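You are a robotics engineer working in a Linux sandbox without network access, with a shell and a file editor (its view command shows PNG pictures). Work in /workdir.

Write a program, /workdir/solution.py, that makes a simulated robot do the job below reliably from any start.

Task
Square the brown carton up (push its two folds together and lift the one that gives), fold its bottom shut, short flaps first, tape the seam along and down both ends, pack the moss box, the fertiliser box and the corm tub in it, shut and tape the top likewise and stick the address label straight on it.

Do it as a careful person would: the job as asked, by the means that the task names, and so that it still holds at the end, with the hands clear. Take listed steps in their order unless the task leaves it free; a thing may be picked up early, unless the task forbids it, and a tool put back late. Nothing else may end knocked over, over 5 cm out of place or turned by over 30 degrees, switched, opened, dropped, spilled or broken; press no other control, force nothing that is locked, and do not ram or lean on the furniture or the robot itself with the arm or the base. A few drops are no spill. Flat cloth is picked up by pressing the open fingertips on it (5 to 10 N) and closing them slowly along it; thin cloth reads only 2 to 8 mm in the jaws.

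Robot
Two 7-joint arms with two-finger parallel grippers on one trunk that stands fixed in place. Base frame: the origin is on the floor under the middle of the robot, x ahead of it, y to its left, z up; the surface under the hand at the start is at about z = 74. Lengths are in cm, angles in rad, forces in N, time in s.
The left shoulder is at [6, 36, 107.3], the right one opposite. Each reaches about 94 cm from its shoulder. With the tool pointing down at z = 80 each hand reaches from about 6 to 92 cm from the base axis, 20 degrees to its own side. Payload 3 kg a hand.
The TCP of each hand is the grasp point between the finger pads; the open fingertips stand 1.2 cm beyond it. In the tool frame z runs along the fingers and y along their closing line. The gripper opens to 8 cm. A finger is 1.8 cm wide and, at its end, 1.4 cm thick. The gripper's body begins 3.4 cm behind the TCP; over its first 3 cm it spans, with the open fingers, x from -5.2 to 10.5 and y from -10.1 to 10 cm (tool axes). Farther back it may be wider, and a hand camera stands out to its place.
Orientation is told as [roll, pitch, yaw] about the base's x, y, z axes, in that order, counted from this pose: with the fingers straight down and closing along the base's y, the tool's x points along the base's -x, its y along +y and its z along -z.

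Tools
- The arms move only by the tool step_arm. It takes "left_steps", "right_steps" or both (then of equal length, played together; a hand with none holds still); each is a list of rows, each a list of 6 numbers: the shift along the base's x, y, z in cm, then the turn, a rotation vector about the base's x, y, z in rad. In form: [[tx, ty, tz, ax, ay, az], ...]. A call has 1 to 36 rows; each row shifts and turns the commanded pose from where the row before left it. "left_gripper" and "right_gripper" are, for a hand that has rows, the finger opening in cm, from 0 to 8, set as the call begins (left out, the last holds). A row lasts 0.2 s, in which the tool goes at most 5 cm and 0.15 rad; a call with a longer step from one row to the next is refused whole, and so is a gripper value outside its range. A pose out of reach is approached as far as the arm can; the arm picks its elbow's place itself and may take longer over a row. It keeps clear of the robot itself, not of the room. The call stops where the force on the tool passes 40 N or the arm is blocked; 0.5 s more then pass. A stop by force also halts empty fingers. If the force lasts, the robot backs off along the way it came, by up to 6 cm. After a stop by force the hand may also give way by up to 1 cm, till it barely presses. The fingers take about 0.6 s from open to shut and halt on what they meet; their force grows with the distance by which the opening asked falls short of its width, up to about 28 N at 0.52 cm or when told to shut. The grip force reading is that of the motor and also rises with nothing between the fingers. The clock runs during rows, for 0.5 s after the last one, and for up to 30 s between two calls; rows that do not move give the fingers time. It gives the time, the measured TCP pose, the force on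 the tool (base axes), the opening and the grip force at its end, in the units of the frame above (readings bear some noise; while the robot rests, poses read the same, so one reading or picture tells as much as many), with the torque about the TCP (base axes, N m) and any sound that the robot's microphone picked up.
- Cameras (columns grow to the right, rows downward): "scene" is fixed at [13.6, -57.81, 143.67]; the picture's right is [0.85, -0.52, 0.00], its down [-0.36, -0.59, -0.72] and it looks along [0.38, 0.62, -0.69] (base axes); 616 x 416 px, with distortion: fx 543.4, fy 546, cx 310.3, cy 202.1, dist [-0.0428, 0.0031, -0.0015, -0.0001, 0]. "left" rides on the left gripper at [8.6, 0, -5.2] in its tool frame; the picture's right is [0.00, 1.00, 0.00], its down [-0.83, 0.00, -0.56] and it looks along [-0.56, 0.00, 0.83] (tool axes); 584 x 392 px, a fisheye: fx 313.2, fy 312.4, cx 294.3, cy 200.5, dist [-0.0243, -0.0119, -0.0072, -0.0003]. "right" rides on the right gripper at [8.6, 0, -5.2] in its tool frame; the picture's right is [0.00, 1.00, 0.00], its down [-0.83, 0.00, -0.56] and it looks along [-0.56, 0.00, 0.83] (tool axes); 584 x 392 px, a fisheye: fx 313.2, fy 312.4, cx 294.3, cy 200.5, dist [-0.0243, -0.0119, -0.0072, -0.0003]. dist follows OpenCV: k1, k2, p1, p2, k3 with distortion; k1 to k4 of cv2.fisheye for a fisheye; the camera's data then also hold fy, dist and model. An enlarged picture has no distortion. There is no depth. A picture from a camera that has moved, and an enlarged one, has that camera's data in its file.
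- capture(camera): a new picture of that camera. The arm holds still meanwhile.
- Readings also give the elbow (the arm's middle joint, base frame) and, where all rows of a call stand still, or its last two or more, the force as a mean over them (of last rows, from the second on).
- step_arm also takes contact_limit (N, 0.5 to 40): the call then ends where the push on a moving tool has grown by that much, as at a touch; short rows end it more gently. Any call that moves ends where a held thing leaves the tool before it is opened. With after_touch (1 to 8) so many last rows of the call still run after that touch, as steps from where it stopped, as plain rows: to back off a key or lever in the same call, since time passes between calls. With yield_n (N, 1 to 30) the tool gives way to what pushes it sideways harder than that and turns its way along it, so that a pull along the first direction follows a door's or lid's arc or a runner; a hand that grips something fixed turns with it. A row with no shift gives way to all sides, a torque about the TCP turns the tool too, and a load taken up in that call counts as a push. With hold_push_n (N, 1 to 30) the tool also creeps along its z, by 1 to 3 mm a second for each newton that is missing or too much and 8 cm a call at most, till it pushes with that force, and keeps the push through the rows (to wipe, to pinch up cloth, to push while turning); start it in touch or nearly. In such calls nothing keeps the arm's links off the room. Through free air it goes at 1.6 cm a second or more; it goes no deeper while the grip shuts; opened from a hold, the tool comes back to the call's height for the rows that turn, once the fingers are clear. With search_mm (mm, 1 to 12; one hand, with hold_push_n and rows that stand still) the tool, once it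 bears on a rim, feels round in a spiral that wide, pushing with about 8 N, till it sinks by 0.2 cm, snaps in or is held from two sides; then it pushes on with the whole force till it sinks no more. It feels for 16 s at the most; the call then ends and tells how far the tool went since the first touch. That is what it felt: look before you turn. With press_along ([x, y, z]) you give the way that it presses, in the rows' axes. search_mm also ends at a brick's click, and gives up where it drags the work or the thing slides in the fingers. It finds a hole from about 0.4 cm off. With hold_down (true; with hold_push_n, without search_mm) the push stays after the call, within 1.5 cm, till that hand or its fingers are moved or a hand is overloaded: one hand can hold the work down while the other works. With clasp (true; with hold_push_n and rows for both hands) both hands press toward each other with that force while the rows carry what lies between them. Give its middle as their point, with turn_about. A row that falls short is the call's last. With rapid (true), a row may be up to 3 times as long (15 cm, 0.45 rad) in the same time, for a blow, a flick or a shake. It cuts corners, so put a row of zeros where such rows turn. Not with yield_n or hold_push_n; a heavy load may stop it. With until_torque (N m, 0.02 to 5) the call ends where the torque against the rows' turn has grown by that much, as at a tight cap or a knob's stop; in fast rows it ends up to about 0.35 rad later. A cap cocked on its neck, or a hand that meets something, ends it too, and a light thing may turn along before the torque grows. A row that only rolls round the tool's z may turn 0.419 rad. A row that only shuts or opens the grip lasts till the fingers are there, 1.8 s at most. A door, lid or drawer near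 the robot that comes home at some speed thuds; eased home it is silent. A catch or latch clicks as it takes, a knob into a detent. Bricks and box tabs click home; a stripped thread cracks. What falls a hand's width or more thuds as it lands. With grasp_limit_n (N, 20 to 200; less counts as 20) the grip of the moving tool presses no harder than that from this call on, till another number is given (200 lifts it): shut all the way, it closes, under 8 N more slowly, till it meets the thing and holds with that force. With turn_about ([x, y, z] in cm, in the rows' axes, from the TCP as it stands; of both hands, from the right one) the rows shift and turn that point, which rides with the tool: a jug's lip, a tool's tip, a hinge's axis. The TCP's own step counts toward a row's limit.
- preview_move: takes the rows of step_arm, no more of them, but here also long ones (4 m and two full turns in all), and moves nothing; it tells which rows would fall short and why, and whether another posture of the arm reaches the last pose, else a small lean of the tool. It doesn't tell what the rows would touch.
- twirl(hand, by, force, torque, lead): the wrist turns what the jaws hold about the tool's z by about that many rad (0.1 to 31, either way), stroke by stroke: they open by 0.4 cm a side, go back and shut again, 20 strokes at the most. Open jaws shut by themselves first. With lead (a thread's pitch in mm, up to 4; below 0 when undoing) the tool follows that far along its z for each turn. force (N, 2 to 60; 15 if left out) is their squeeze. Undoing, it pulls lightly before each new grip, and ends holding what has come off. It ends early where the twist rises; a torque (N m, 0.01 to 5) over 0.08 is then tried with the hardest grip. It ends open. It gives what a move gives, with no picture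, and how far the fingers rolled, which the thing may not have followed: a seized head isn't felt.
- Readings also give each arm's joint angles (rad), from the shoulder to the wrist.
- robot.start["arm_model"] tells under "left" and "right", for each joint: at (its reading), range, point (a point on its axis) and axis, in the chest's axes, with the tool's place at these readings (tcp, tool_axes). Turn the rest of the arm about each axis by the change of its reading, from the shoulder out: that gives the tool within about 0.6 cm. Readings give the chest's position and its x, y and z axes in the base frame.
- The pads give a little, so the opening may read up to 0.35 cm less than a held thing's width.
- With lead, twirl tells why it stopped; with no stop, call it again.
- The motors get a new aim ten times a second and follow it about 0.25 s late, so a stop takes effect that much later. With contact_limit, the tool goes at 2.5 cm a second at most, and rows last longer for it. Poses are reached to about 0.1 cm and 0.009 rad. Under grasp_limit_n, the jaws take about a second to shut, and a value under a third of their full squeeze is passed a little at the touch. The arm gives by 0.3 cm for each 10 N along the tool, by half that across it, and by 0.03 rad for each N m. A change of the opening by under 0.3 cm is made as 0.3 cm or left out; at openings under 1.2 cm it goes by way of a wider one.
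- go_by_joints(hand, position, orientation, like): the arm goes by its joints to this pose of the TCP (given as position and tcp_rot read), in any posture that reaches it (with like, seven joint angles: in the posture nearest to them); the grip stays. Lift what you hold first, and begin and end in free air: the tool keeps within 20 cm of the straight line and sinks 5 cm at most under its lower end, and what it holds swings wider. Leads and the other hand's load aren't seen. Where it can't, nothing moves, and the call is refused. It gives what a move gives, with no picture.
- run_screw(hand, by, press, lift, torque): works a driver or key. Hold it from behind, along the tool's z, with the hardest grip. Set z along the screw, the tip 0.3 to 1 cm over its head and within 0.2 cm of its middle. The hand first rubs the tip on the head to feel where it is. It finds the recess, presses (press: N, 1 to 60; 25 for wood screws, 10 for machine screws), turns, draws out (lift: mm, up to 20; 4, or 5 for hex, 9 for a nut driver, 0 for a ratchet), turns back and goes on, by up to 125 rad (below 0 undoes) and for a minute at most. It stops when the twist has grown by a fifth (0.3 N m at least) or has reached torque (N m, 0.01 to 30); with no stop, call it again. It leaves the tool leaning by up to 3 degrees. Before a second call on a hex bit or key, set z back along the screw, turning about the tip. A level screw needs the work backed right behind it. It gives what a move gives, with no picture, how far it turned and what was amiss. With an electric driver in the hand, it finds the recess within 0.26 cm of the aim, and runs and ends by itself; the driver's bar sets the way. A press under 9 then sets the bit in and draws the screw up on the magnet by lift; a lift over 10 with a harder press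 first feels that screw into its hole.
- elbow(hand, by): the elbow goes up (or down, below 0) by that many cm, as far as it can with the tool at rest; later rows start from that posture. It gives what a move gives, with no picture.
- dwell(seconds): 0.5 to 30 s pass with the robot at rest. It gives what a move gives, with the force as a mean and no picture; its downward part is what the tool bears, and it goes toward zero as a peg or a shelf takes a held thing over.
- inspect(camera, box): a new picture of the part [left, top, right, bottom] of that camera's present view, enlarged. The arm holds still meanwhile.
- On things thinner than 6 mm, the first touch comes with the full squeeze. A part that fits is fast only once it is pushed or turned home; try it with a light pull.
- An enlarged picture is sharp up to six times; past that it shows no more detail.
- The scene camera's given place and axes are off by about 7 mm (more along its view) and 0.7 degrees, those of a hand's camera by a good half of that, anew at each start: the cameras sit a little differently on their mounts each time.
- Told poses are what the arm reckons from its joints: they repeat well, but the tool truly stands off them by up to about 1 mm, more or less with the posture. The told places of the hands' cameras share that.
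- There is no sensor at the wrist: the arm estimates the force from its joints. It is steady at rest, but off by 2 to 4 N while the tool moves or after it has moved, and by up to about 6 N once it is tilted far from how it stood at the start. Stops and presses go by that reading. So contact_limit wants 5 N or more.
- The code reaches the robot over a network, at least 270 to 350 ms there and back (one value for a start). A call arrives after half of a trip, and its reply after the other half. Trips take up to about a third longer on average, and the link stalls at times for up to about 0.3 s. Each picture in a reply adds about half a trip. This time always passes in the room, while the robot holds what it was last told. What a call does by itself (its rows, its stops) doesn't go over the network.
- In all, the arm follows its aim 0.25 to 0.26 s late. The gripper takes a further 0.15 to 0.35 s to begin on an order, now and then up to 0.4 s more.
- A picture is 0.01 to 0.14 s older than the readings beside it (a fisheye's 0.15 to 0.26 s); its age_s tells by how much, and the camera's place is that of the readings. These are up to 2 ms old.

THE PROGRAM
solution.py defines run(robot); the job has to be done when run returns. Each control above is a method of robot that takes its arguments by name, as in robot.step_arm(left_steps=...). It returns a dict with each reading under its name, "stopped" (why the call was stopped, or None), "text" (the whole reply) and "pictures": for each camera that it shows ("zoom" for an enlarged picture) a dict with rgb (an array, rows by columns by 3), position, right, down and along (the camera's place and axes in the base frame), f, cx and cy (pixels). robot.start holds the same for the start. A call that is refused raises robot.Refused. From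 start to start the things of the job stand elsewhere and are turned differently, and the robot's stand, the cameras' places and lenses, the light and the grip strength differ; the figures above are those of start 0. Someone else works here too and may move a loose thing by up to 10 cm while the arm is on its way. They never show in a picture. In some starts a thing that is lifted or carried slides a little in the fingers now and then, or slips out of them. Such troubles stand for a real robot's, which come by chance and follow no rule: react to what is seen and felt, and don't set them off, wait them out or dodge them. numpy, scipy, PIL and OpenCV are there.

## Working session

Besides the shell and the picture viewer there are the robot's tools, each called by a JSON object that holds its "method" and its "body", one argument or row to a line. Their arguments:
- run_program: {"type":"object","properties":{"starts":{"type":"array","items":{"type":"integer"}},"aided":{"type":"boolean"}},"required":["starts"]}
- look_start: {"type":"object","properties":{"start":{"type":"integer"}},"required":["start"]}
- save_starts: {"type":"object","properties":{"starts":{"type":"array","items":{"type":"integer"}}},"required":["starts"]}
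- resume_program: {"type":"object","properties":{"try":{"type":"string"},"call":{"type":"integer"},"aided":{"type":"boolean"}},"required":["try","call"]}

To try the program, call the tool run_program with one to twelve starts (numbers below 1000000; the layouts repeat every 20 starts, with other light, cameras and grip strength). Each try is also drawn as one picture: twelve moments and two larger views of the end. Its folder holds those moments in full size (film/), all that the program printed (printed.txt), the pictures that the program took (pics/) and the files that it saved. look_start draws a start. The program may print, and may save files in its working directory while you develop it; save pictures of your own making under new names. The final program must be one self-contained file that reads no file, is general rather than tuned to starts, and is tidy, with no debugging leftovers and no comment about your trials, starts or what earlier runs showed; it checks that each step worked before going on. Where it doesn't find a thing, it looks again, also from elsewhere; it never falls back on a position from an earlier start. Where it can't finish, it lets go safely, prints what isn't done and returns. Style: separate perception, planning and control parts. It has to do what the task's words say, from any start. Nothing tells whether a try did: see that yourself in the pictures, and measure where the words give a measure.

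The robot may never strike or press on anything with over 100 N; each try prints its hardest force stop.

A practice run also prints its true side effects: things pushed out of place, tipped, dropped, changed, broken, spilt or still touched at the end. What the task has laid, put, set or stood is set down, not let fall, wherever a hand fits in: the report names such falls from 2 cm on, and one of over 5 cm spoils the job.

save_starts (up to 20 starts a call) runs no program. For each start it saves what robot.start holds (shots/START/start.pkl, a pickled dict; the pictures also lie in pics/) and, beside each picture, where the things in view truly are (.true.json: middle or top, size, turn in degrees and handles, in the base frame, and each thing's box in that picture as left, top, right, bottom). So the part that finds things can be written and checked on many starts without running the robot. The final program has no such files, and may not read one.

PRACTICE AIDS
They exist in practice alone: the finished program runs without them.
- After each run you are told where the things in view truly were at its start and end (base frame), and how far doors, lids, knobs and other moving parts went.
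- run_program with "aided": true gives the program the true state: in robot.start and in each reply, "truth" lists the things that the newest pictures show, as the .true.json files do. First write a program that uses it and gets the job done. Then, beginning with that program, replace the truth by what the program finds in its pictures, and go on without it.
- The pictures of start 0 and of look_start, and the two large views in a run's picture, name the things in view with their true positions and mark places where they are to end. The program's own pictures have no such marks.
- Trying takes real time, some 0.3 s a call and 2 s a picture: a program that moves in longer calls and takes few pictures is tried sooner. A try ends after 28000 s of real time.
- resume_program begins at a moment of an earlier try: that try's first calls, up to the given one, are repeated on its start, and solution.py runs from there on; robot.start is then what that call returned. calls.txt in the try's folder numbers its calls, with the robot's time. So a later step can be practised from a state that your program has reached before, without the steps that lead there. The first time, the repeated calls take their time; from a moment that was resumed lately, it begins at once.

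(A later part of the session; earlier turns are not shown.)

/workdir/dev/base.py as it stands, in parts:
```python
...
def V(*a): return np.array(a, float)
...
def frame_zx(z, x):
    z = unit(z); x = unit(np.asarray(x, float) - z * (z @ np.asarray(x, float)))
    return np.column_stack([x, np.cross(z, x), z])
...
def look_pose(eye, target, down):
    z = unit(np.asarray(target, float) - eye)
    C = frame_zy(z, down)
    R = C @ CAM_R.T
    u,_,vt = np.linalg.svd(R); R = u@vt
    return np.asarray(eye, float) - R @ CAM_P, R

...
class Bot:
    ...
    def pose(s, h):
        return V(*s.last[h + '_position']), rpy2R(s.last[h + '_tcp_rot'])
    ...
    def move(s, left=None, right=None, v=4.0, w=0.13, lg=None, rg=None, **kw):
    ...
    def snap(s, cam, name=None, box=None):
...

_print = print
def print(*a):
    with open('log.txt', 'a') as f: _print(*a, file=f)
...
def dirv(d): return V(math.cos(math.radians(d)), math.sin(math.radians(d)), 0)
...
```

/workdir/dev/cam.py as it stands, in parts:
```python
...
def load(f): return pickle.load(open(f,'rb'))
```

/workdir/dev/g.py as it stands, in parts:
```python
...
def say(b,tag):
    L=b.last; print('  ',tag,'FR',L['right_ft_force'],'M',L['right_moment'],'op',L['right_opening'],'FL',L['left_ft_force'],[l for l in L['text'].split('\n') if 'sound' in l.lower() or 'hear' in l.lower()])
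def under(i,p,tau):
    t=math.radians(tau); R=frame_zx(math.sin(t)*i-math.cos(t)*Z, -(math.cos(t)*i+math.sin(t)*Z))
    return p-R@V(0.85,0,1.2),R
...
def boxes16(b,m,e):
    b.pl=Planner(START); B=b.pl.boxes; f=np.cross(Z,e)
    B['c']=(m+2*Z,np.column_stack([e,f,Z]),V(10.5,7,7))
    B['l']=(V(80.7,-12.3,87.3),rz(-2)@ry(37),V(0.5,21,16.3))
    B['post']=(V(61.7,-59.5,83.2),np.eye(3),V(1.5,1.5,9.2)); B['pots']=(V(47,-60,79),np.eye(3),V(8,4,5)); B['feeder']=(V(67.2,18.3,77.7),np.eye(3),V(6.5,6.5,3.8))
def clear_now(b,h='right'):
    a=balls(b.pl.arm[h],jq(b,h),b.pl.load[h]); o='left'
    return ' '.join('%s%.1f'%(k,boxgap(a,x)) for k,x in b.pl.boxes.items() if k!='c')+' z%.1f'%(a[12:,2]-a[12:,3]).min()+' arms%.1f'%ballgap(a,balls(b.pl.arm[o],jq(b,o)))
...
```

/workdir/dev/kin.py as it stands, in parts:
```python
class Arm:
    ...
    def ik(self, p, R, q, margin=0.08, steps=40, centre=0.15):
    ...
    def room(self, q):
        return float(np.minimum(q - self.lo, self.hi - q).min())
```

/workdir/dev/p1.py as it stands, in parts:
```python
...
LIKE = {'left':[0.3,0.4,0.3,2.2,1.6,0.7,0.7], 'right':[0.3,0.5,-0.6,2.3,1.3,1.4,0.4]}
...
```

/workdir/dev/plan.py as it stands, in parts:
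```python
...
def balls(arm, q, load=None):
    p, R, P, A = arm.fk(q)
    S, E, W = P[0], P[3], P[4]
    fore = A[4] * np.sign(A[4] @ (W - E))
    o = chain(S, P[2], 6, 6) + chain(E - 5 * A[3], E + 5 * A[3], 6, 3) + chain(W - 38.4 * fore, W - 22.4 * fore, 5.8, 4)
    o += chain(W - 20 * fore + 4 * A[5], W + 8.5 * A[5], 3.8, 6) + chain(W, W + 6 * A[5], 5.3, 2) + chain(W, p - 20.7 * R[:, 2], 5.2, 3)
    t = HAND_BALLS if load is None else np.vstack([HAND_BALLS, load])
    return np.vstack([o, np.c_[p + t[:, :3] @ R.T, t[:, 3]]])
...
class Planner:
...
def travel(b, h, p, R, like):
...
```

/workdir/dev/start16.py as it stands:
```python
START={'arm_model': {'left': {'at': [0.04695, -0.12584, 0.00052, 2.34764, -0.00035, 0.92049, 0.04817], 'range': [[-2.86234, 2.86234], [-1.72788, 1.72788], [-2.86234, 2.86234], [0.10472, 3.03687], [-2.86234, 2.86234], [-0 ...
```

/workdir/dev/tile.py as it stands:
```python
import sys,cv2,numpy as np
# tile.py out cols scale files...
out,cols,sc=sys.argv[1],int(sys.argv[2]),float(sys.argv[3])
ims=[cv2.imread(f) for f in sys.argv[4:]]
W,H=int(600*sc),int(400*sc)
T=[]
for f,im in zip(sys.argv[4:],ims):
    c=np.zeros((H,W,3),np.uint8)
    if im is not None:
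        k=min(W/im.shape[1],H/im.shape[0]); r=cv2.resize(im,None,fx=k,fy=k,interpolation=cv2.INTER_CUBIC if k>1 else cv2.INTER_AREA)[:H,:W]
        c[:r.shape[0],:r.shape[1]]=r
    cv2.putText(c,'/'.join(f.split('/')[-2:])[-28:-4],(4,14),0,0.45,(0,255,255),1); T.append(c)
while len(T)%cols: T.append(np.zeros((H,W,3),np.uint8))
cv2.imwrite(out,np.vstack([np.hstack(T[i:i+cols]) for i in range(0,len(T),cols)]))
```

View /tmp/a.png

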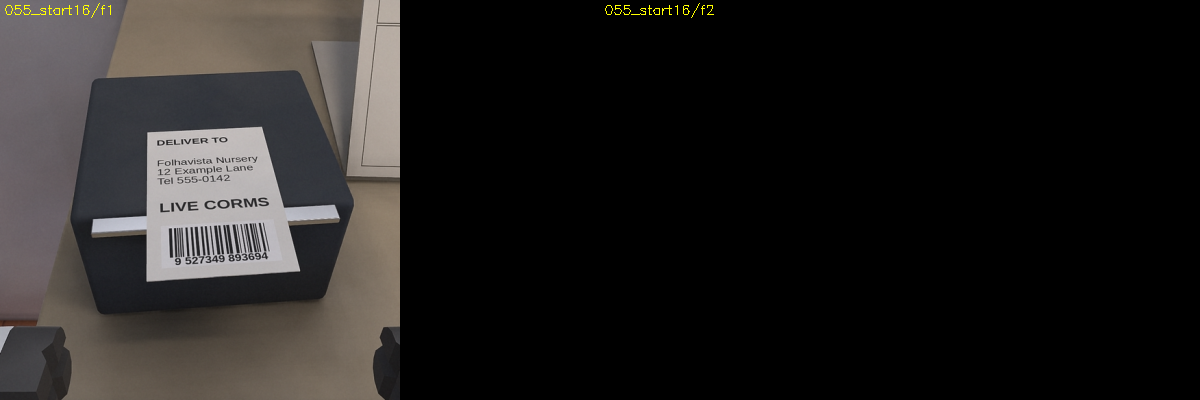

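```bash
cd /workdir; cat > /tmp/ik.py <<'E'
exec(open('/workdir/dev/base.py').read().replace("_print = print","_print = print; __p=print")); print=__p
exec(open('/workdir/dev/kin.py').read()); exec(open('/workdir/dev/plan.py').read()); exec(open('/workdir/dev/start16.py').read())
pl=Planner(START); rng=np.random.default_rng(1)
def sols(h,p,R,n=30):
    arm=pl.arm[h]; out=[]
    for k in range(n):
        q,ok=arm.ik(p,R,rng.uniform(arm.lo,arm.hi)*0.7+0.3*(arm.lo+arm.hi)/2,steps=60)
        if ok:
            a=balls(arm,q); out.append((round(arm.room(q),2),np.round(q,1).tolist(),round((a[12:36,2]-a[12:36,3]).min(),1)))
    out.sort(reverse=True); return out[:5]
E
cat > /tmp/t.py <<'E'
exec(open('/tmp/ik.py').read())
for nm,p,a in (('pick',V(59.5,17.7,82.3),dirv(5)),('lay',V(48,-16,88.5),dirv(-94))):
  for s in (1,-1):
    t=math.radians(42); R=frame_zx(math.cos(t)*a-math.sin(t)*Z, s*np.cross(Z,a))
    print(nm,s); [print('  ',x) for x in sols('left',p,R)]
E
python3 /tmp/t.py
```

```text
pick 1
   (0.55, [-0.1, 0.5, 0.4, 2.3, -2.3, 0.6, 1.0], np.float64(78.4))
   (0.55, [-0.3, 0.5, 0.7, 2.3, -2.3, 0.7, 0.8], np.float64(78.4))
   (0.53, [-0.6, 0.7, 1.0, 2.3, -2.3, 0.8, 0.7], np.float64(78.4))
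   (0.47, [2.3, -0.9, -2.0, 2.3, -2.4, 1.0, 0.5], np.float64(78.4))
   (0.47, [0.7, 0.5, -0.4, 2.2, -2.4, 0.3, 1.3], np.float64(78.4))
pick -1
   (0.55, [0.1, 0.4, 0.3, 2.3, -2.3, 0.5, -2.1], np.float64(78.4))
   (0.52, [0.4, 0.4, -0.0, 2.2, -2.3, 0.4, -2.0], np.float64(78.4))
   (0.51, [-0.7, 0.8, 1.0, 2.3, -2.4, 0.9, -2.5], np.float64(78.4))
   (0.48, [2.3, -0.9, -2.0, 2.3, -2.4, 1.0, -2.6], np.float64(78.4))
   (0.48, [2.3, -0.9, -2.0, 2.3, -2.4, 1.0, -2.6], np.float64(78.4))
lay 1
   (0.61, [-0.2, 1.0, 1.0, 2.1, -0.2, 0.0, -2.6], np.float64(84.6))
   (0.52, [-0.1, 0.9, 1.0, 2.1, 0.5, 0.1, -3.1], np.float64(84.6))
   (0.52, [-0.1, 0.9, 1.0, 2.1, 0.5, 0.1, -3.1], np.float64(84.6))
   (0.49, [-0.1, 0.8, 1.0, 2.1, 0.5, 0.1, -3.2], np.float64(84.6))
   (0.41, [-0.4, 1.3, 1.2, 2.0, -1.2, 0.3, -1.9], np.float64(84.6))
lay -1
   (1.08, [1.2, 0.6, -0.5, 2.0, 1.7, 0.7, -0.6], np.float64(84.6))
   (1.07, [1.4, 0.6, -0.6, 2.0, 1.7, 0.8, -0.6], np.float64(84.6))
   (1.07, [1.3, 0.6, -0.5, 2.0, 1.7, 0.8, -0.6], np.float64(84.6))
   (1.06, [0.6, 0.5, 0.2, 2.0, 1.5, 0.5, -0.6], np.float64(84.6))
   (1.05, [1.5, 0.7, -0.8, 2.0, 1.8, 0.9, -0.5], np.float64(84.6))
```

```bash
cd /workdir; cat > dev/r2.py <<'E'
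def run(robot):
    try: main(Bot(robot), robot)
    except Abort: pass
def lab(b,tag,cams=('left',),name=None):
    for c in cams:
        rep=b.r.capture(camera=c)
        if name: cv2.imwrite(name+'_'+c+'.png',rep['pictures'][c]['rgb'][:,:,::-1])
        for x in rep['truth']:
            if 'label' in x['name'] and 'feeder' not in x['name']: print('  ',tag,c,x['centre'],x['yaw'],x['tilt'],x['size'],x['foot_top_z'],np.round((V(*x['centre'])-b.pose('left')[0])@b.pose('left')[1],2))
    say(b,tag); print('     op',b.last['left_opening'])
def main(b, robot):
    m=V(50.2,-18.95,78.7); e=dirv(-94); f=np.cross(Z,e)
    boxes16(b,m,e); b.pl.boxes['c']=(m,np.column_stack([e,f,Z]),V(10.5,7,5))
    L=V(63.3,18,81.5); a=dirv(5); t=math.radians(40)
    R=frame_zx(math.cos(t)*a-math.sin(t)*Z, -np.cross(Z,a))
    tip=L-(4.3-1.2)*a; p=tip-1.2*R[:,2]
    travel(b,'right',*look_pose(L+V(-6,-20,6),L-3*a,-Z),LIKE['right'])
    travel(b,'left',p-6*a+3*Z,R,[0.3,0.4,0.1,2.3,-2.3,0.5,-2.1])
    b.move(left=(p-3*a,R),lg=3,v=1.5); b.move(left=(p,R),v=0.5); lab(b,'at',('left','right'),'a')
    b.move(left=[(p,R)]*5,lg=0); lab(b,'grip',('left','right'),'b')
    b.move(left=[(p-2*a+0.5*Z,R)],v=0.3); lab(b,'2',('left','right'),'c')
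    b.move(left=[(p-5*a+2*Z,R)],v=0.4); lab(b,'5',('left','right'),'d')
    b.move(left=[(p-8*a+8*Z,R)],v=0.8); lab(b,'8',('left','right'),'e')
E
./mkr
```

```text
(no output)
```

{"method": "resume_program", "body": {
  "try": "055_start16",
  "call": 481,
  "aided": true
}}

```text
start 16: the program ran to its end; ended at 907 s after 0 calls; force stops 0; side effects: none; picture: runs/056_start16/film.png
truly, at the start (base frame, cm): brown carton middle [46.3, -8.7, 74.2], turned -107.0 degrees; moss box middle [50.7, 20.8, 76.0], turned -178.0 degrees; brown carton inside top [42.5, -7.5, 80.8], turned -107.0 degrees; fertiliser box middle [50.4, 8.2, 75.5], turned 41.0 degrees; corm tub middle [40.1, 19.6, 76.6], turned 119.0 degrees; address label middle [63.3, 18.0, 81.5], turned -85.0 degrees; brown carton back top flap middle [50.1, -23.4, 75.0], turned to 0.0 degrees (shut 90.0, open 0.0); brown carton right top flap middle [48.7, -26.6, 74.4], turned to -0.0 degrees (shut 90.0, open 0.0); brown carton back wall middle [42.6, -21.1, 75.0], turned to 178.0 degrees (shut 90.0, open 0.0); label feeder middle [67.2, 18.3, 77.7], turned -85.0 degrees; brown carton front top flap middle [53.9, -11.0, 74.2], turned to 0.0 degrees (shut 90.0, open 0.0); brown carton right wall middle [41.5, -24.5, 74.4], turned to 2.0 degrees (shut 90.0, open 0.0); brown carton left top flap middle [54.5, -7.5, 74.8], turned to 0.0 degrees (shut 90.0, open 0.0); green tape gun middle [51.8, -42.9, 76.9], turned 2.0 degrees; brown carton left wall middle [47.3, -5.3, 74.8], turned to 2.0 degrees (shut 90.0, open 0.0); brown carton back bottom flap middle [35.0, -18.8, 75.0], turned to 0.0 degrees (shut 90.0, open 0.0)
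truly, at the end (base frame, cm): brown carton middle [56.9, -19.3, 78.7], turned -94.0 degrees; address label middle [63.3, 18.0, 81.5], turned -85.0 degrees; label feeder middle [67.2, 18.3, 77.7], turned -85.0 degrees; brown carton left wall middle [50.9, -8.8, 78.7], turned to 89.1 degrees (shut 90.0, open 0.0); brown carton left top flap middle [50.7, -12.1, 82.9], turned to 89.9 degrees (shut 90.0, open 0.0); brown carton right top flap middle [49.7, -25.8, 82.9], turned to 89.9 degrees (shut 90.0, open 0.0); green tape gun middle [52.0, -43.0, 76.9], turned 2.0 degrees; brown carton right wall middle [49.5, -29.1, 78.7], turned to 89.1 degrees (shut 90.0, open 0.0); square post middle [61.7, -59.5, 83.2], turned -90.0 degrees; seedling pot middle [44.5, -59.5, 78.0], turned 170.0 degrees; seedling pot middle [53.0, -59.5, 78.0], turned -170.0 degrees; brown carton back top flap middle [46.9, -18.8, 83.3], turned to 90.3 degrees (shut 90.0, open 0.0); brown carton front top flap middle [53.6, -19.1, 83.3], turned to 90.3 degrees (shut 90.0, open 0.0); square post middle [68.3, -59.5, 83.2], turned -90.0 degrees; brown carton back wall middle [43.5, -18.6, 78.7], turned to 90.9 degrees (shut 90.0, open 0.0); light module middle [39.6, -65.2, 74.9], turned 90.0 degrees
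truly, parts that move: brown carton back top flap turns from 90 (shut) to 0 (open) degrees: 0 at the start, 0 to 90.3 on the way, 90.3 at the end; brown carton right top flap turns from 90 (shut) to 0 (open) degrees: -0 at the start, -0 to 89.9 on the way, 89.9 at the end; brown carton back wall turns from 90 (shut) to 0 (open) degrees: 178 at the start, 90.9 to 178 on the way, 90.9 at the end; brown carton front top flap turns from 90 (shut) to 0 (open) degrees: 0 at the start, 0 to 90.3 on the way, 90.3 at the end; brown carton right wall turns from 90 (shut) to 0 (open) degrees: 2 at the start, 2 to 89.1 on the way, 89.1 at the end; brown carton left top flap turns from 90 (shut) to 0 (open) degrees: 0 at the start, 0 to 89.9 on the way, 89.9 at the end; brown carton left wall turns from 90 (shut) to 0 (open) degrees: 2 at the start, 2 to 89.1 on the way, 89.1 at the end; brown carton back bottom flap turns from 90 (shut) to 0 (open) degrees: 0 at the start, 0 to 90 on the way, 90 at the end
```

```bash
cd /workdir; ./lg | cut -c1-300; ./pv 4 0.7 a b c d e
```

```text
goal blocked -8.492342558567339Traceback (most recent call last):
  File "/workdir/dev/tile.py", line 14, in <module>
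    cv2.imwrite(out,np.vstack([np.hstack(T[i:i+cols]) for i in range(0,len(T),cols)]))
                    ~~~~~~~~~^^^^^^^^^^^^^^^^^^^^^^^^^^^^^^^^^^^^^^^^^^^^^^^^^^^^^^^^
    return _nx.concatenate(arrs, 0, dtype=dtype, casting=casting)
           ~~~~~~~~~~~~~~~^^^^^^^^^^^^^^^^^^^^^^^^^^^^^^^^^^^^^^^
ValueError: need at least one array to concatenate
```

View /tmp/a.png

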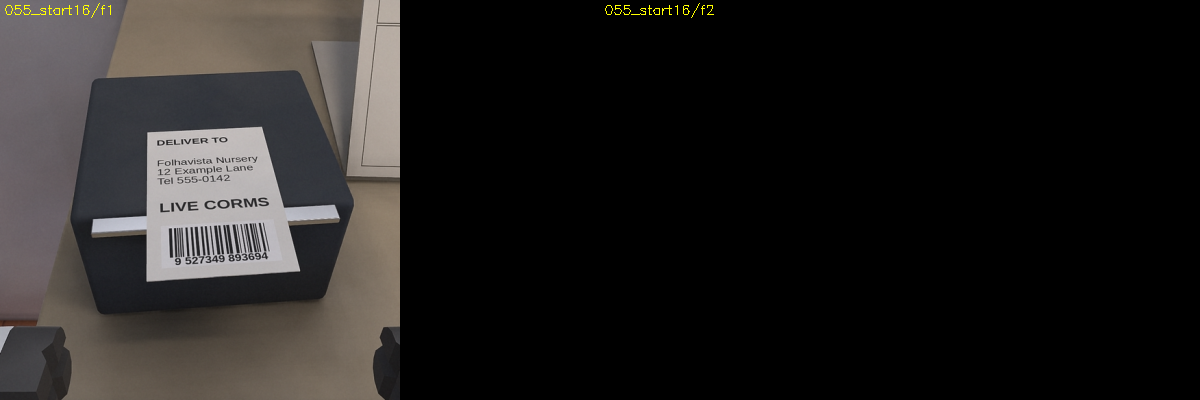

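```bash
cd /workdir; cat > /tmp/t.py <<'E'
exec(open('/tmp/ik.py').read())
L=V(63.3,18,81.5); a=dirv(5)
for off in (V(-6,-24,14),V(-2,-24,12),V(-6,-28,16)):
    print(off); [print('  ',x) for x in sols('right',*look_pose(L+off,L-3*a,-Z))[:3]]
E
python3 /tmp/t.py
```

```text
[ -6. -24.  14.]
   (0.99, [-0.1, 0.7, 0.4, 2.0, 1.8, 1.3, 0.3], np.float64(80.7))
   (0.96, [-0.1, 0.8, 0.5, 2.0, 1.8, 1.2, 0.3], np.float64(80.7))
   (0.89, [-0.3, 0.8, 0.6, 2.0, 1.7, 1.1, 0.3], np.float64(80.7))
[ -2. -24.  12.]
   (0.86, [0.3, 0.9, -0.0, 1.8, 1.9, 1.6, 0.5], np.float64(77.8))
   (0.86, [0.3, 0.9, -0.1, 1.8, 1.9, 1.6, 0.5], np.float64(77.8))
   (0.86, [0.2, 0.9, 0.0, 1.8, 1.8, 1.6, 0.4], np.float64(77.8))
[ -6. -28.  16.]
   (0.93, [-0.0, 0.6, 0.3, 2.1, 1.8, 1.4, 0.3], np.float64(82.5))
   (0.93, [-0.2, 0.7, 0.5, 2.1, 1.7, 1.3, 0.3], np.float64(82.5))
   (0.93, [-0.4, 0.8, 0.7, 2.1, 1.6, 1.1, 0.3], np.float64(82.5))
```

```bash
cd /workdir; python3 - <<'E'
s=open('dev/r2.py').read()
s=s.replace("""    travel(b,'right',*look_pose(L+V(-6,-20,6),L-3*a,-Z),LIKE['right'])
""","")
s=s.replace("""    b.move(left=(p-3*a,R),lg=3""","""    travel(b,'right',*look_pose(L+V(-2,-30,19),L-3*a,-Z),[0.0,0.6,0.3,2.1,1.8,1.4,0.3])
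    b.move(left=(p-3*a,R),lg=3""")
s=s.replace("""        if name: cv2""","""        if c=='right': b.snap(c,name+'_'+c,[232,160,352,240])
        elif name: cv2""")
open('dev/r2.py','w').write(s)
E
./mkr
```

```text
(no output)
```

{"method": "resume_program", "body": {
  "try": "055_start16",
  "call": 481,
  "aided": true
}}

```text
start 16: the program ran to its end; ended at 940 s after 26 calls; force stops 0; side effects: cp label is still touched; picture: runs/057_start16/film.png
truly, at the start (base frame, cm): brown carton middle [46.3, -8.7, 74.2], turned -107.0 degrees; moss box middle [50.7, 20.8, 76.0], turned -178.0 degrees; brown carton inside top [42.5, -7.5, 80.8], turned -107.0 degrees; fertiliser box middle [50.4, 8.2, 75.5], turned 41.0 degrees; corm tub middle [40.1, 19.6, 76.6], turned 119.0 degrees; address label middle [63.3, 18.0, 81.5], turned -85.0 degrees; brown carton back top flap middle [50.1, -23.4, 75.0], turned to 0.0 degrees (shut 90.0, open 0.0); brown carton right top flap middle [48.7, -26.6, 74.4], turned to -0.0 degrees (shut 90.0, open 0.0); brown carton back wall middle [42.6, -21.1, 75.0], turned to 178.0 degrees (shut 90.0, open 0.0); label feeder middle [67.2, 18.3, 77.7], turned -85.0 degrees; brown carton front top flap middle [53.9, -11.0, 74.2], turned to 0.0 degrees (shut 90.0, open 0.0); brown carton right wall middle [41.5, -24.5, 74.4], turned to 2.0 degrees (shut 90.0, open 0.0); brown carton left top flap middle [54.5, -7.5, 74.8], turned to 0.0 degrees (shut 90.0, open 0.0); green tape gun middle [51.8, -42.9, 76.9], turned 2.0 degrees; brown carton left wall middle [47.3, -5.3, 74.8], turned to 2.0 degrees (shut 90.0, open 0.0); brown carton back bottom flap middle [35.0, -18.8, 75.0], turned to 0.0 degrees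 (shut 90.0, open 0.0)
truly, at the end (base frame, cm): brown carton middle [56.9, -19.3, 78.7], turned -94.0 degrees; address label middle [55.1, 17.2, 86.9], turned -86.0 degrees; brown carton left top flap middle [50.7, -12.1, 82.9], turned to 89.9 degrees (shut 90.0, open 0.0); brown carton front top flap middle [53.6, -19.1, 83.3], turned to 90.3 degrees (shut 90.0, open 0.0); label feeder middle [67.2, 18.3, 77.7], turned -85.0 degrees; brown carton back top flap middle [46.9, -18.8, 83.3], turned to 90.3 degrees (shut 90.0, open 0.0); carton leaflet middle [80.7, -12.3, 87.3], turned -92.0 degrees; brown carton right top flap middle [49.7, -25.8, 82.9], turned to 89.9 degrees (shut 90.0, open 0.0); brown carton back wall middle [43.5, -18.6, 78.7], turned to 90.9 degrees (shut 90.0, open 0.0); brown carton right wall middle [49.5, -29.1, 78.7], turned to 89.1 degrees (shut 90.0, open 0.0); green tape gun middle [52.0, -43.0, 76.9], turned 2.0 degrees
truly, parts that move: brown carton back top flap turns from 90 (shut) to 0 (open) degrees: 0 at the start, 0 to 90.3 on the way, 90.3 at the end; brown carton right top flap turns from 90 (shut) to 0 (open) degrees: -0 at the start, -0 to 89.9 on the way, 89.9 at the end; brown carton back wall turns from 90 (shut) to 0 (open) degrees: 178 at the start, 90.9 to 178 on the way, 90.9 at the end; brown carton front top flap turns from 90 (shut) to 0 (open) degrees: 0 at the start, 0 to 90.3 on the way, 90.3 at the end; brown carton right wall turns from 90 (shut) to 0 (open) degrees: 2 at the start, 2 to 89.1 on the way, 89.1 at the end; brown carton left top flap turns from 90 (shut) to 0 (open) degrees: 0 at the start, 0 to 89.9 on the way, 89.9 at the end; brown carton left wall turns from 90 (shut) to 0 (open) degrees: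 2 at the start, 2 to 89.1 on the way, 89.1 at the end; brown carton back bottom flap turns from 90 (shut) to 0 (open) degrees: 0 at the start, 0 to 0 on the way, 0 at the end
```

```bash
cd /workdir; ./lg | cut -c1-300; ./pv 4 0.7 a b c d e
```

```text
   travel left 3 2 dq 0.03 [0.3, 0.3, 0.1, 2.5, -2.3, 0.5, -2.0]
   travel right 2 1 dq 0.01 [-0.0, 0.6, 0.2, 2.0, 1.6, 1.4, 0.5]
   at left [63.3, 18.0, 81.5] -85.0 0 [5.6, 8.6, 0.0] [81.4, 81.6] [ 0.02 -1.96  3.59]
   at right [63.3, 18.0, 81.5] -85.0 0 [5.6, 8.6, 0.0] [81.4, 81.6] [ 0.02 -1.96  3.59]
   at FR [2.9, -0.4, 0.0] M [-0.27, -0.02, 0.27] op 4.5 FL [-1.6, -1.1, -0.5] []
     op 3.01
   grip left [63.8, 18.1, 82.0] -85.0 0 [5.6, 8.6, 0.0] [81.5, 82.4] [-0.07 -2.23  3.88]
   grip right [63.8, 18.1, 82.0] -85.0 0 [5.6, 8.6, 0.0] [81.5, 82.4] [-0.07 -2.23  3.88]
   grip FR [3.3, -0.7, 0.5] M [-0.37, -0.03, 0.29] op 4.5 FL [-1.8, -2.1, 7.5] []
     op 0.34
   2 left [61.2, 17.8, 82.4] -86.0 44 [5.6, 8.6, 0.0] [80.4, 84.4] [ 0.04 -2.2   3.15]
   2 right [61.2, 17.8, 82.4] -86.0 44 [5.6, 8.6, 0.0] [80.4, 84.4] [ 0.04 -2.2   3.15]
   2 FR [3.5, -1.1, -0.1] M [-0.27, 0.03, 0.35] op 4.5 FL [1.5, -2.3, -0.1] []
     op 0.01
   5 left [59.0, 17.6, 82.7] -86.0 9 [5.6, 8.6, 0.0] [81.4, 83.9] [ 0.05 -1.73  4.53]
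   5 right [59.0, 17.6, 82.6] -86.0 9 [5.6, 8.6, 0.0] [81.4, 83.9] [ 0.05 -1.65  4.59]
   5 FR [3.0, -1.2, -1.0] M [-0.23, 0.05, 0.16] op 4.5 FL [1.8, -2.0, -1.9] []
     op 0.01
   8 left [55.1, 17.2, 86.9] -86.0 45 [5.6, 8.6, 0.0] [83.9, 89.9] [0.1  0.28 4.99]
   8 right [55.1, 17.2, 86.9] -86.0 45 [5.6, 8.6, 0.0] [83.9, 89.9] [0.1  0.28 4.99]
   8 FR [2.0, -1.2, -0.7] M [-0.25, 0.08, 0.02] op 4.5 FL [0.0, -1.4, -0.5] []
     op 0.01
```

View /tmp/a.png

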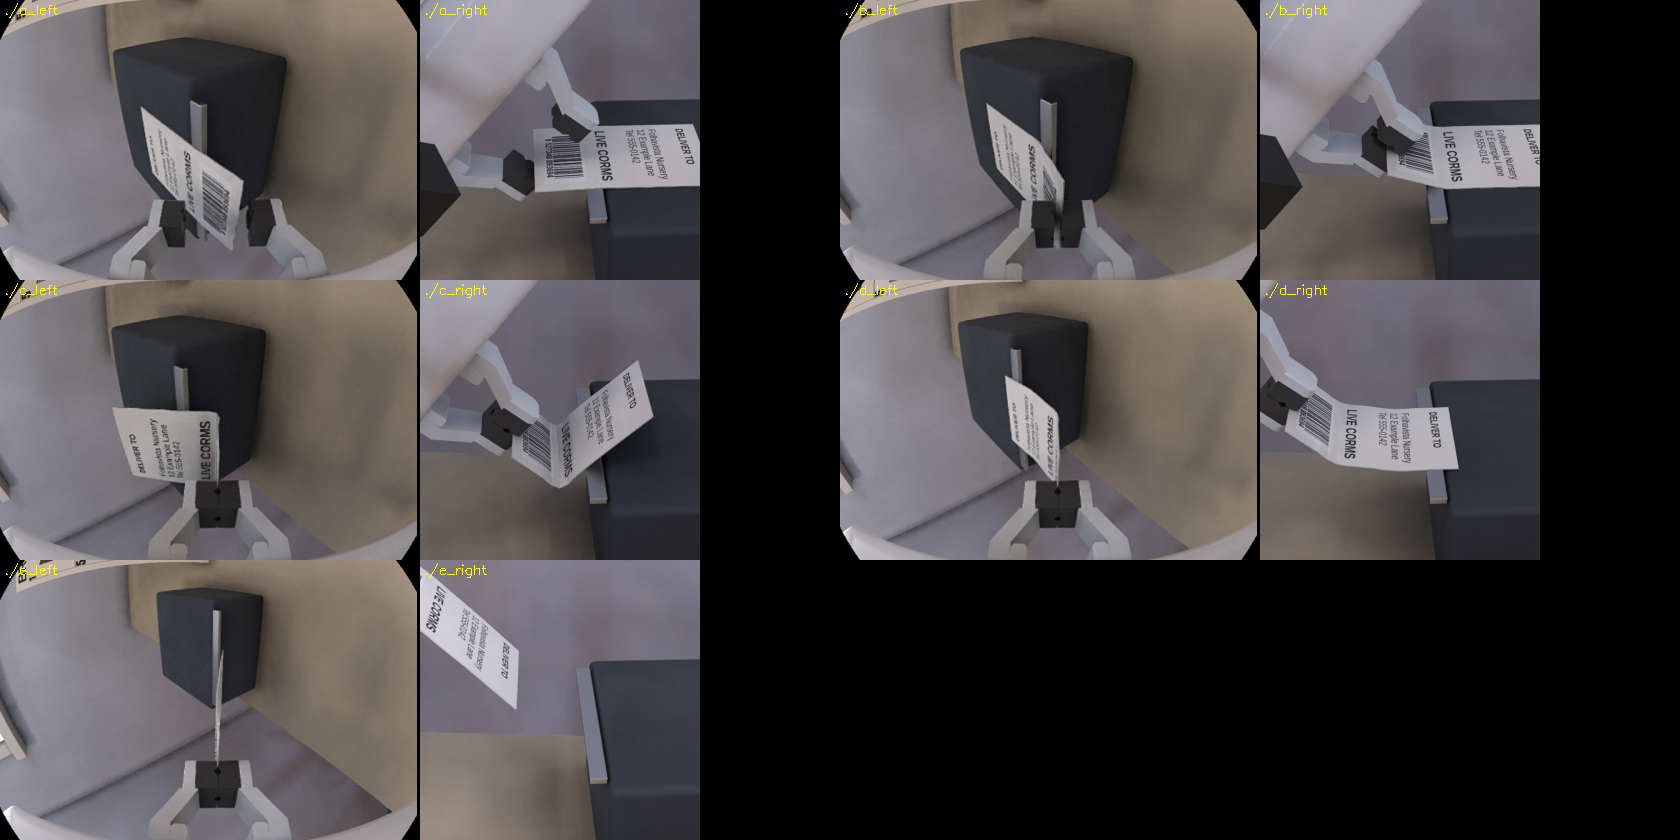

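```bash
cd /workdir; python3 - <<'E'
s=open('dev/r2.py').read()
s=s[:s.index("    tip=L-")]+'''    tip=L-1.43*a-1.35*R[:,2]; p=tip-1.2*R[:,2]
    travel(b,'left',p-6*a+3*Z,R,[0.3,0.4,0.1,2.3,-2.3,0.5,-2.1])
    b.move(left=(p-3*a,R),lg=5,v=1.5); b.move(left=(p,R),v=0.5); lab(b,'at',('left',))
    b.move(left=[(p,R)]*7,lg=0); lab(b,'grip',('left',),'b')
    b.move(left=[(p-1.5*a+1.5*Z,R)],v=0.3); lab(b,'2',('left',),'c')
    b.move(left=[(p-4*a+5*Z,R),(p-8*a+12*Z,R)],v=0.8); lab(b,'8',('left',))
    t=math.radians(46); R=frame_zx(math.cos(t)*e-math.sin(t)*Z, -f); top=m+4.8*Z-3.2*f
    p=top+1.43*e-5.4*R[:,2]
    travel(b,'left',p+10*Z,R,[0.8,0.5,0,2.0,1.6,0.6,-0.6]); lab(b,'over',('left',))
    P=lambda s,z: under(-e,top+s*e+z*Z,42)
    travel(b,'right',*P(9,9),[0.3,0.5,-0.6,2.3,1.3,1.4,-2.7]); 
    b.move(left=(p+3*Z,R),v=1.5); b.move(left=(p+1*Z,R),v=0.3); lab(b,'1',('left',),'d')
    b.move(left=(p+0.1*Z,R),v=0.2); lab(b,'0',('left',),'e'); print(clear_now(b))
    b.move(right=P(2.9,2),rg=2.5,v=1); print(clear_now(b)); b.move(right=P(2.9,-0.5),v=0.25); lab(b,'pressed',('left',),'f')
    b.move(left=[b.cmd['left']]*6,lg=1.5); lab(b,'open',('left',),'g')
    b.move(left=[(p-3*R[:,2],R)],v=0.3); lab(b,'back',('left',),'h')
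    b.move(left=[(p-12*R[:,2],R)],v=1.5); lab(b,'back',('left',),'i')
    for s in (0,-2.9):
        b.move(right=[(b.cmd['right'][0]+1.5*Z,b.cmd['right'][1]),P(s,1.5)],v=0.7); b.move(right=P(s,-0.5),v=0.25); lab(b,'pressed',('left',))
    b.move(right=[P(s,2),P(8,12)],v=1); lab(b,'end',('left',),'j')
'''
open('dev/r2.py','w').write(s)
E
./mkr
```

```text
(no output)
```

{"method": "resume_program", "body": {
  "try": "055_start16",
  "call": 481,
  "aided": true
}}

```text
start 16: the program ran to its end; ended at 988 s after 41 calls; force stops 0; side effects: none; picture: runs/058_start16/film.png
truly, at the start (base frame, cm): brown carton middle [46.3, -8.7, 74.2], turned -107.0 degrees; moss box middle [50.7, 20.8, 76.0], turned -178.0 degrees; brown carton inside top [42.5, -7.5, 80.8], turned -107.0 degrees; fertiliser box middle [50.4, 8.2, 75.5], turned 41.0 degrees; corm tub middle [40.1, 19.6, 76.6], turned 119.0 degrees; address label middle [63.3, 18.0, 81.5], turned -85.0 degrees; brown carton back top flap middle [50.1, -23.4, 75.0], turned to 0.0 degrees (shut 90.0, open 0.0); brown carton right top flap middle [48.7, -26.6, 74.4], turned to -0.0 degrees (shut 90.0, open 0.0); brown carton back wall middle [42.6, -21.1, 75.0], turned to 178.0 degrees (shut 90.0, open 0.0); label feeder middle [67.2, 18.3, 77.7], turned -85.0 degrees; brown carton front top flap middle [53.9, -11.0, 74.2], turned to 0.0 degrees (shut 90.0, open 0.0); brown carton right wall middle [41.5, -24.5, 74.4], turned to 2.0 degrees (shut 90.0, open 0.0); brown carton left top flap middle [54.5, -7.5, 74.8], turned to 0.0 degrees (shut 90.0, open 0.0); green tape gun middle [51.8, -42.9, 76.9], turned 2.0 degrees; brown carton left wall middle [47.3, -5.3, 74.8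], turned to 2.0 degrees (shut 90.0, open 0.0); brown carton back bottom flap middle [35.0, -18.8, 75.0], turned to 0.0 degrees (shut 90.0, open 0.0)
truly, at the end (base frame, cm): brown carton middle [57.1, -18.9, 78.7], turned -94.0 degrees; address label middle [47.2, -19.0, 83.5], turned 176.0 degrees; brown carton left top flap middle [50.9, -11.7, 82.9], turned to 90.0 degrees (shut 90.0, open 0.0); brown carton right top flap middle [49.8, -25.4, 82.9], turned to 90.0 degrees (shut 90.0, open 0.0); brown carton back top flap middle [47.0, -18.4, 83.3], turned to 90.3 degrees (shut 90.0, open 0.0); brown carton front top flap middle [53.7, -18.7, 83.3], turned to 90.2 degrees (shut 90.0, open 0.0); brown carton left wall middle [51.1, -8.4, 78.7], turned to 89.0 degrees (shut 90.0, open 0.0); brown carton right wall middle [49.6, -28.7, 78.7], turned to 89.0 degrees (shut 90.0, open 0.0); brown carton back wall middle [43.7, -18.1, 78.7], turned to 91.0 degrees (shut 90.0, open 0.0); green tape gun middle [52.0, -43.0, 76.9], turned 2.0 degrees; carton leaflet middle [80.7, -12.3, 87.3], turned -92.0 degrees; label feeder middle [67.2, 18.3, 77.7], turned -85.0 degrees; seedling pot middle [44.5, -59.5, 78.0], turned 170.0 degrees; square post middle [61.7, -59.5, 83.2], turned -90.0 degrees; seedling pot middle [53.0, -59.5, 78.0], turned -170.0 degrees; square post middle [68.3, -59.5, 83.2], turned -90.0 degrees
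truly, parts that move: brown carton back top flap turns from 90 (shut) to 0 (open) degrees: 0 at the start, 0 to 90.3 on the way, 90.3 at the end; brown carton right top flap turns from 90 (shut) to 0 (open) degrees: -0 at the start, -0 to 90 on the way, 90 at the end; brown carton back wall turns from 90 (shut) to 0 (open) degrees: 178 at the start, 90.9 to 178 on the way, 91 at the end; brown carton front top flap turns from 90 (shut) to 0 (open) degrees: 0 at the start, 0 to 90.3 on the way, 90.2 at the end; brown carton right wall turns from 90 (shut) to 0 (open) degrees: 2 at the start, 2 to 89.1 on the way, 89 at the end; brown carton left top flap turns from 90 (shut) to 0 (open) degrees: 0 at the start, 0 to 90 on the way, 90 at the end; brown carton left wall turns from 90 (shut) to 0 (open) degrees: 2 at the start, 2 to 89.1 on the way, 89 at the end; brown carton back bottom flap turns from 90 (shut) to 0 (open) degrees: 0 at the start, 0 to 0 on the way, 0 at the end
```

```bash
cd /workdir; ./lg | cut -c1-200 | grep -v '^     op'; ./pv 3 0.7 b c d e f g h i j
```

```text
   travel left 3 2 dq 0.03 [0.3, 0.2, 0.1, 2.4, -2.3, 0.5, -2.1]
   at left [63.3, 18.0, 81.5] -85.0 0 [5.6, 8.6, 0.0] [81.4, 81.6] [ 0.06 -0.89  3.56]
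   at FR [0.9, -0.8, 0.7] M [-0.02, 0.09, -0.12] op 4.5 FL [-2.1, -1.3, -1.3] []
   grip left [63.8, 18.1, 83.3] -85.0 39 [5.6, 8.6, 0.0] [81.5, 85.1] [-0.04 -2.23  2.91]
   grip FR [1.3, -1.0, 0.9] M [0.0, 0.13, -0.13] op 4.5 FL [1.9, -1.1, 5.1] []
   2 left [62.5, 17.9, 83.0] -85.0 18 [5.6, 8.6, 0.0] [81.5, 84.5] [ 0.09 -1.35  4.15]
   2 FR [1.7, -1.5, 1.0] M [0.02, 0.12, -0.04] op 4.5 FL [0.2, -0.9, -1.7] []
   8 left [55.3, 17.3, 92.0] -85.0 45 [5.6, 8.6, 0.0] [89.0, 95.0] [-0.01  0.26  4.57]
   8 FR [1.2, -0.2, 0.9] M [-0.03, 0.08, -0.07] op 4.5 FL [1.0, -2.1, -0.5] []
   refused -> rows it found no way there; nothing moved [0.9, 0.3, -0.0, 2.0, 1.2, 0.6, -0.2]
   travel left 2 1 dq 0.57 [0.9, 0.3, -0.0, 2.0, 1.2, 0.6, -0.2]
   over left [47.0, -19.4, 94.0] 176.0 50 [5.6, 8.6, 0.0] [90.7, 97.3] [-0.02  0.19  4.57]
   over FR [1.1, -1.8, 0.5] M [0.08, -0.1, -0.06] op 4.5 FL [-0.8, 1.1, -0.6] []
   travel right 2 1 dq 0.05 [0.7, -0.2, -0.7, 2.7, 0.9, 0.8, -2.2]
   1 left [47.0, -20.1, 85.9] 176.0 33 [5.6, 8.6, 0.0] [83.4, 88.3] [-0.03 -0.93  4.4 ]
   1 FR [1.3, -0.9, 0.0] M [-0.04, 0.07, -0.08] op 4.5 FL [0.0, 1.9, -0.2] []
   0 left [46.9, -20.3, 85.4] 176.0 25 [5.6, 8.6, 0.0] [83.5, 87.3] [ 0.04 -1.38  4.21]
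   0 FR [1.3, -0.9, -0.1] M [-0.03, 0.07, -0.08] op 4.5 FL [1.1, 1.2, 0.7] []
l24.7 post21.9 pots16.9 feeder42.1 z90.3 arms6.7
l20.4 post23.2 pots21.1 feeder34.6 z83.3 arms1.5
   pressed left [46.9, -20.2, 85.4] 176.0 37 [5.6, 8.6, 0.0] [83.4, 87.3] [ 0.03 -1.3   4.11]
   pressed FR [-2.1, -0.5, 17.7] M [-0.31, 0.12, -0.02] op 2.48 FL [1.0, -0.4, -1.1] []
   open left [47.0, -20.0, 85.1] 176.0 26 [5.6, 8.6, 0.0] [83.4, 86.7] [-0.07 -0.93  4.2 ]
   open FR [-1.4, -0.3, 17.5] M [-0.29, 0.17, 0.02] op 2.48 FL [0.6, 1.4, -0.5] []
   back left [47.0, -19.5, 83.8] 176.0 8 [5.6, 8.6, 0.0] [83.4, 84.2] [-0.1   0.24  7.86]
   back FR [-1.3, -0.3, 17.6] M [-0.28, 0.17, 0.03] op 2.48 FL [0.0, 0.0, -1.8] []
   back left [47.0, -19.5, 83.8] 176.0 8 [5.6, 8.6, 0.0] [83.4, 84.2] [-0.08  0.22 16.77]
   back FR [-1.0, 0.0, 17.1] M [-0.29, 0.16, 0.09] op 2.48 FL [-1.0, 0.2, -0.6] []
   pressed left [47.0, -19.4, 83.5] 176.0 0 [5.6, 8.6, 0.0] [83.4, 83.5] [-0.1   0.52 16.9 ]
   pressed FR [-1.8, -1.8, 15.3] M [-0.41, 0.02, 0.03] op 2.49 FL [-0.6, 0.7, -0.4] []
   pressed left [47.1, -19.0, 83.5] 176.0 0 [5.6, 8.6, 0.0] [83.4, 83.5] [-0.18  0.8  16.64]
   pressed FR [-1.3, 2.1, 26.1] M [-2.54, 0.37, -0.23] op 2.5 FL [-0.5, 0.7, -0.3] []
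   end left [47.2, -19.0, 83.5] 176.0 0 [5.6, 8.6, 0.0] [83.4, 83.5] [-0.24  0.81 16.6 ]
   end FR [1.3, 0.7, -1.2] M [-0.22, 0.1, -0.12] op 2.5 FL [-0.9, 0.8, -0.7] []
```

View /tmp/a.png

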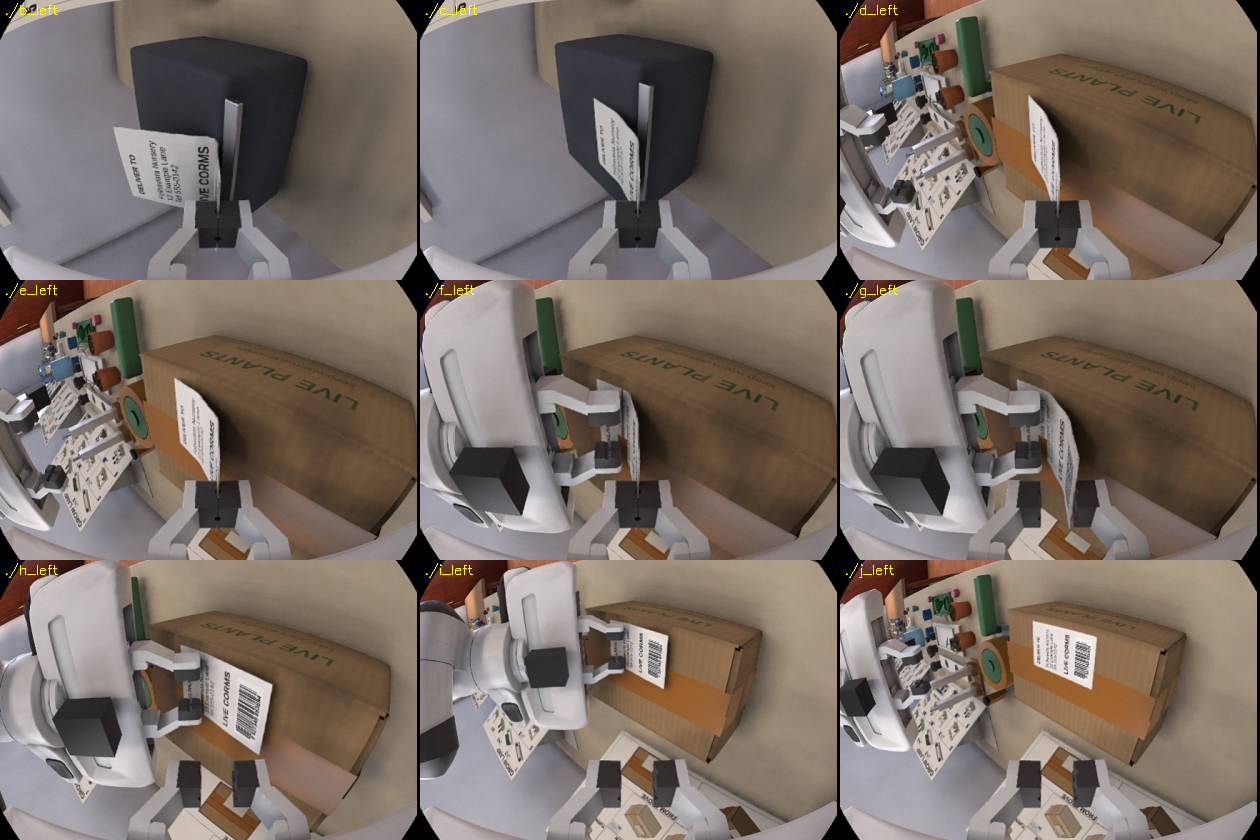

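```bash
cd /workdir
python3 - <<'E'
import json,glob,numpy as np
for s in range(20):
    T={}
    for f in glob.glob(f'shots/{s}/pics/*.true.json'):
        d=json.load(open(f)); d=d if isinstance(d,list) else d.get('things',d)
        for x in d: T.setdefault(x['name'],x)
    g=lambda n:('%3.0f %3.0f %4.0f'%(T[n]['centre'][0],T[n]['centre'][1],T[n]['yaw']) if n in T else '   -   -    -')
    print('%2d'%s,'|'.join(g(n) for n in ('brown carton','moss box','fertiliser box','corm tub','label feeder','green tape gun','carton leaflet')), T['brown carton']['foot_top_z'])
E
python3 dev/tile.py /tmp/a.png 4 0.7 $(for s in 0 1 2 3 4 5 6 7 8 9 10 19; do echo shots/$s/pics/000_scene.png; done)
```

```text
 0  45  -3  -95| 39  23  105| 37  15  -27| 48  15  159|   -   -    -|   -   -    -|   -   -    - [74.0, 74.3]
 1  61 -18 -107| 57  -1  -88| 59  10  144| 47  -5  -18| 74   8  -92| 60 -53   -8|   -   -    - [74.0, 74.3]
 2  36  -9  -55| 34  20  119| 40   9 -134| 30   9 -113| 54  16 -100| 45 -43  -15|   -   -    - [74.0, 74.3]
 3  64 -15 -110| 45  11   62| 57  11  -34| 52   2  150| 71   5  -93| 60 -46    7|   -   -    - [74.0, 74.3]
 4  47 -17  -93| 42  11 -105| 43   2 -102| 34  -1  114| 59   8  -92|   -   -    -|   -   -    - [74.0, 74.3]
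 5  44  -6 -106| 48  16  -98| 37  20 -136| 35  11  -95| 61  17  -90| 50 -36    3| 80 -16  -94 [74.0, 74.3]
 6  42 -10 -106| 34   8   59| 36  18  103| 48   6  -69| 60   8 -100| 49 -45    5| 82 -12 -100 [74.0, 74.3]
 7  55  -8  -73| 51  21  -87| 62  10  -97| 54  10  101| 72  14  -92| 65 -41  -14|   -   -    - [74.0, 74.3]
 8  38  -2  -97| 42  27   51| 47  14  150| 35  16 -114| 61  24  -94| 49 -38  -14| 80  -3  -93 [74.0, 74.3]
 9  52 -22  -58| 47   4   81| 58  -2   92| 44  -5 -100| 71   2  -83|   -   -    -|   -   -    - [74.0, 74.3]
10  49  -2 -106| 50  25 -130| 63  22   89| 54  15   19| 74  23  -79| 57 -37    6| 87  -9  -89 [74.0, 74.3]
11  52  -9  -88| 44  17   12| 56  12  -96| 45   6  -26| 70  12  -83| 60 -47   -1|   -   -    - [74.0, 74.3]
12  52 -12  -95| 56  16  -64| 53   4  119| 44  13   51| 70  11  -88| 57 -43   -2|   -   -    - [74.0, 74.3]
13  63 -15 -114| 46  12  103| 55   6   86| 47  -5  -19| 72   8  -84|   -   -    -|   -   -    - [74.0, 74.3]
14  38 -24  -55| 32   5  -91| 44   6   71| 32  -3  -58| 55  -2  -90| 44 -54   14|   -   -    - [74.0, 74.3]
15  47 -16  -91| 41  11  112| 40   2   29| 30   3  123| 54   8  -89| 45 -49   21| 77 -17  -93 [74.0, 74.3]
16  46  -9 -107| 51  21 -178| 50   8   41| 40  20  119| 67  18  -85| 52 -43    2|   -   -    - [74.0, 74.3]
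17  46  -1  -43| 36  26  -84| 47  24   87| 37  16  102| 58  19  -90| 51 -36   -1| 85  -2  -88 [74.0, 74.3]
18  37 -14  -75| 32   9  -79| 37   1   -7| 46   3   83| 58   8  -92|   -   -    -| 77 -25  -81 [74.0, 74.3]
19  54 -13  -89| 45   6  -68| 55   6  -96| 38 -10 -108| 66   8 -101| 54 -43   17|   -   -    - [74.0, 74.3]
```

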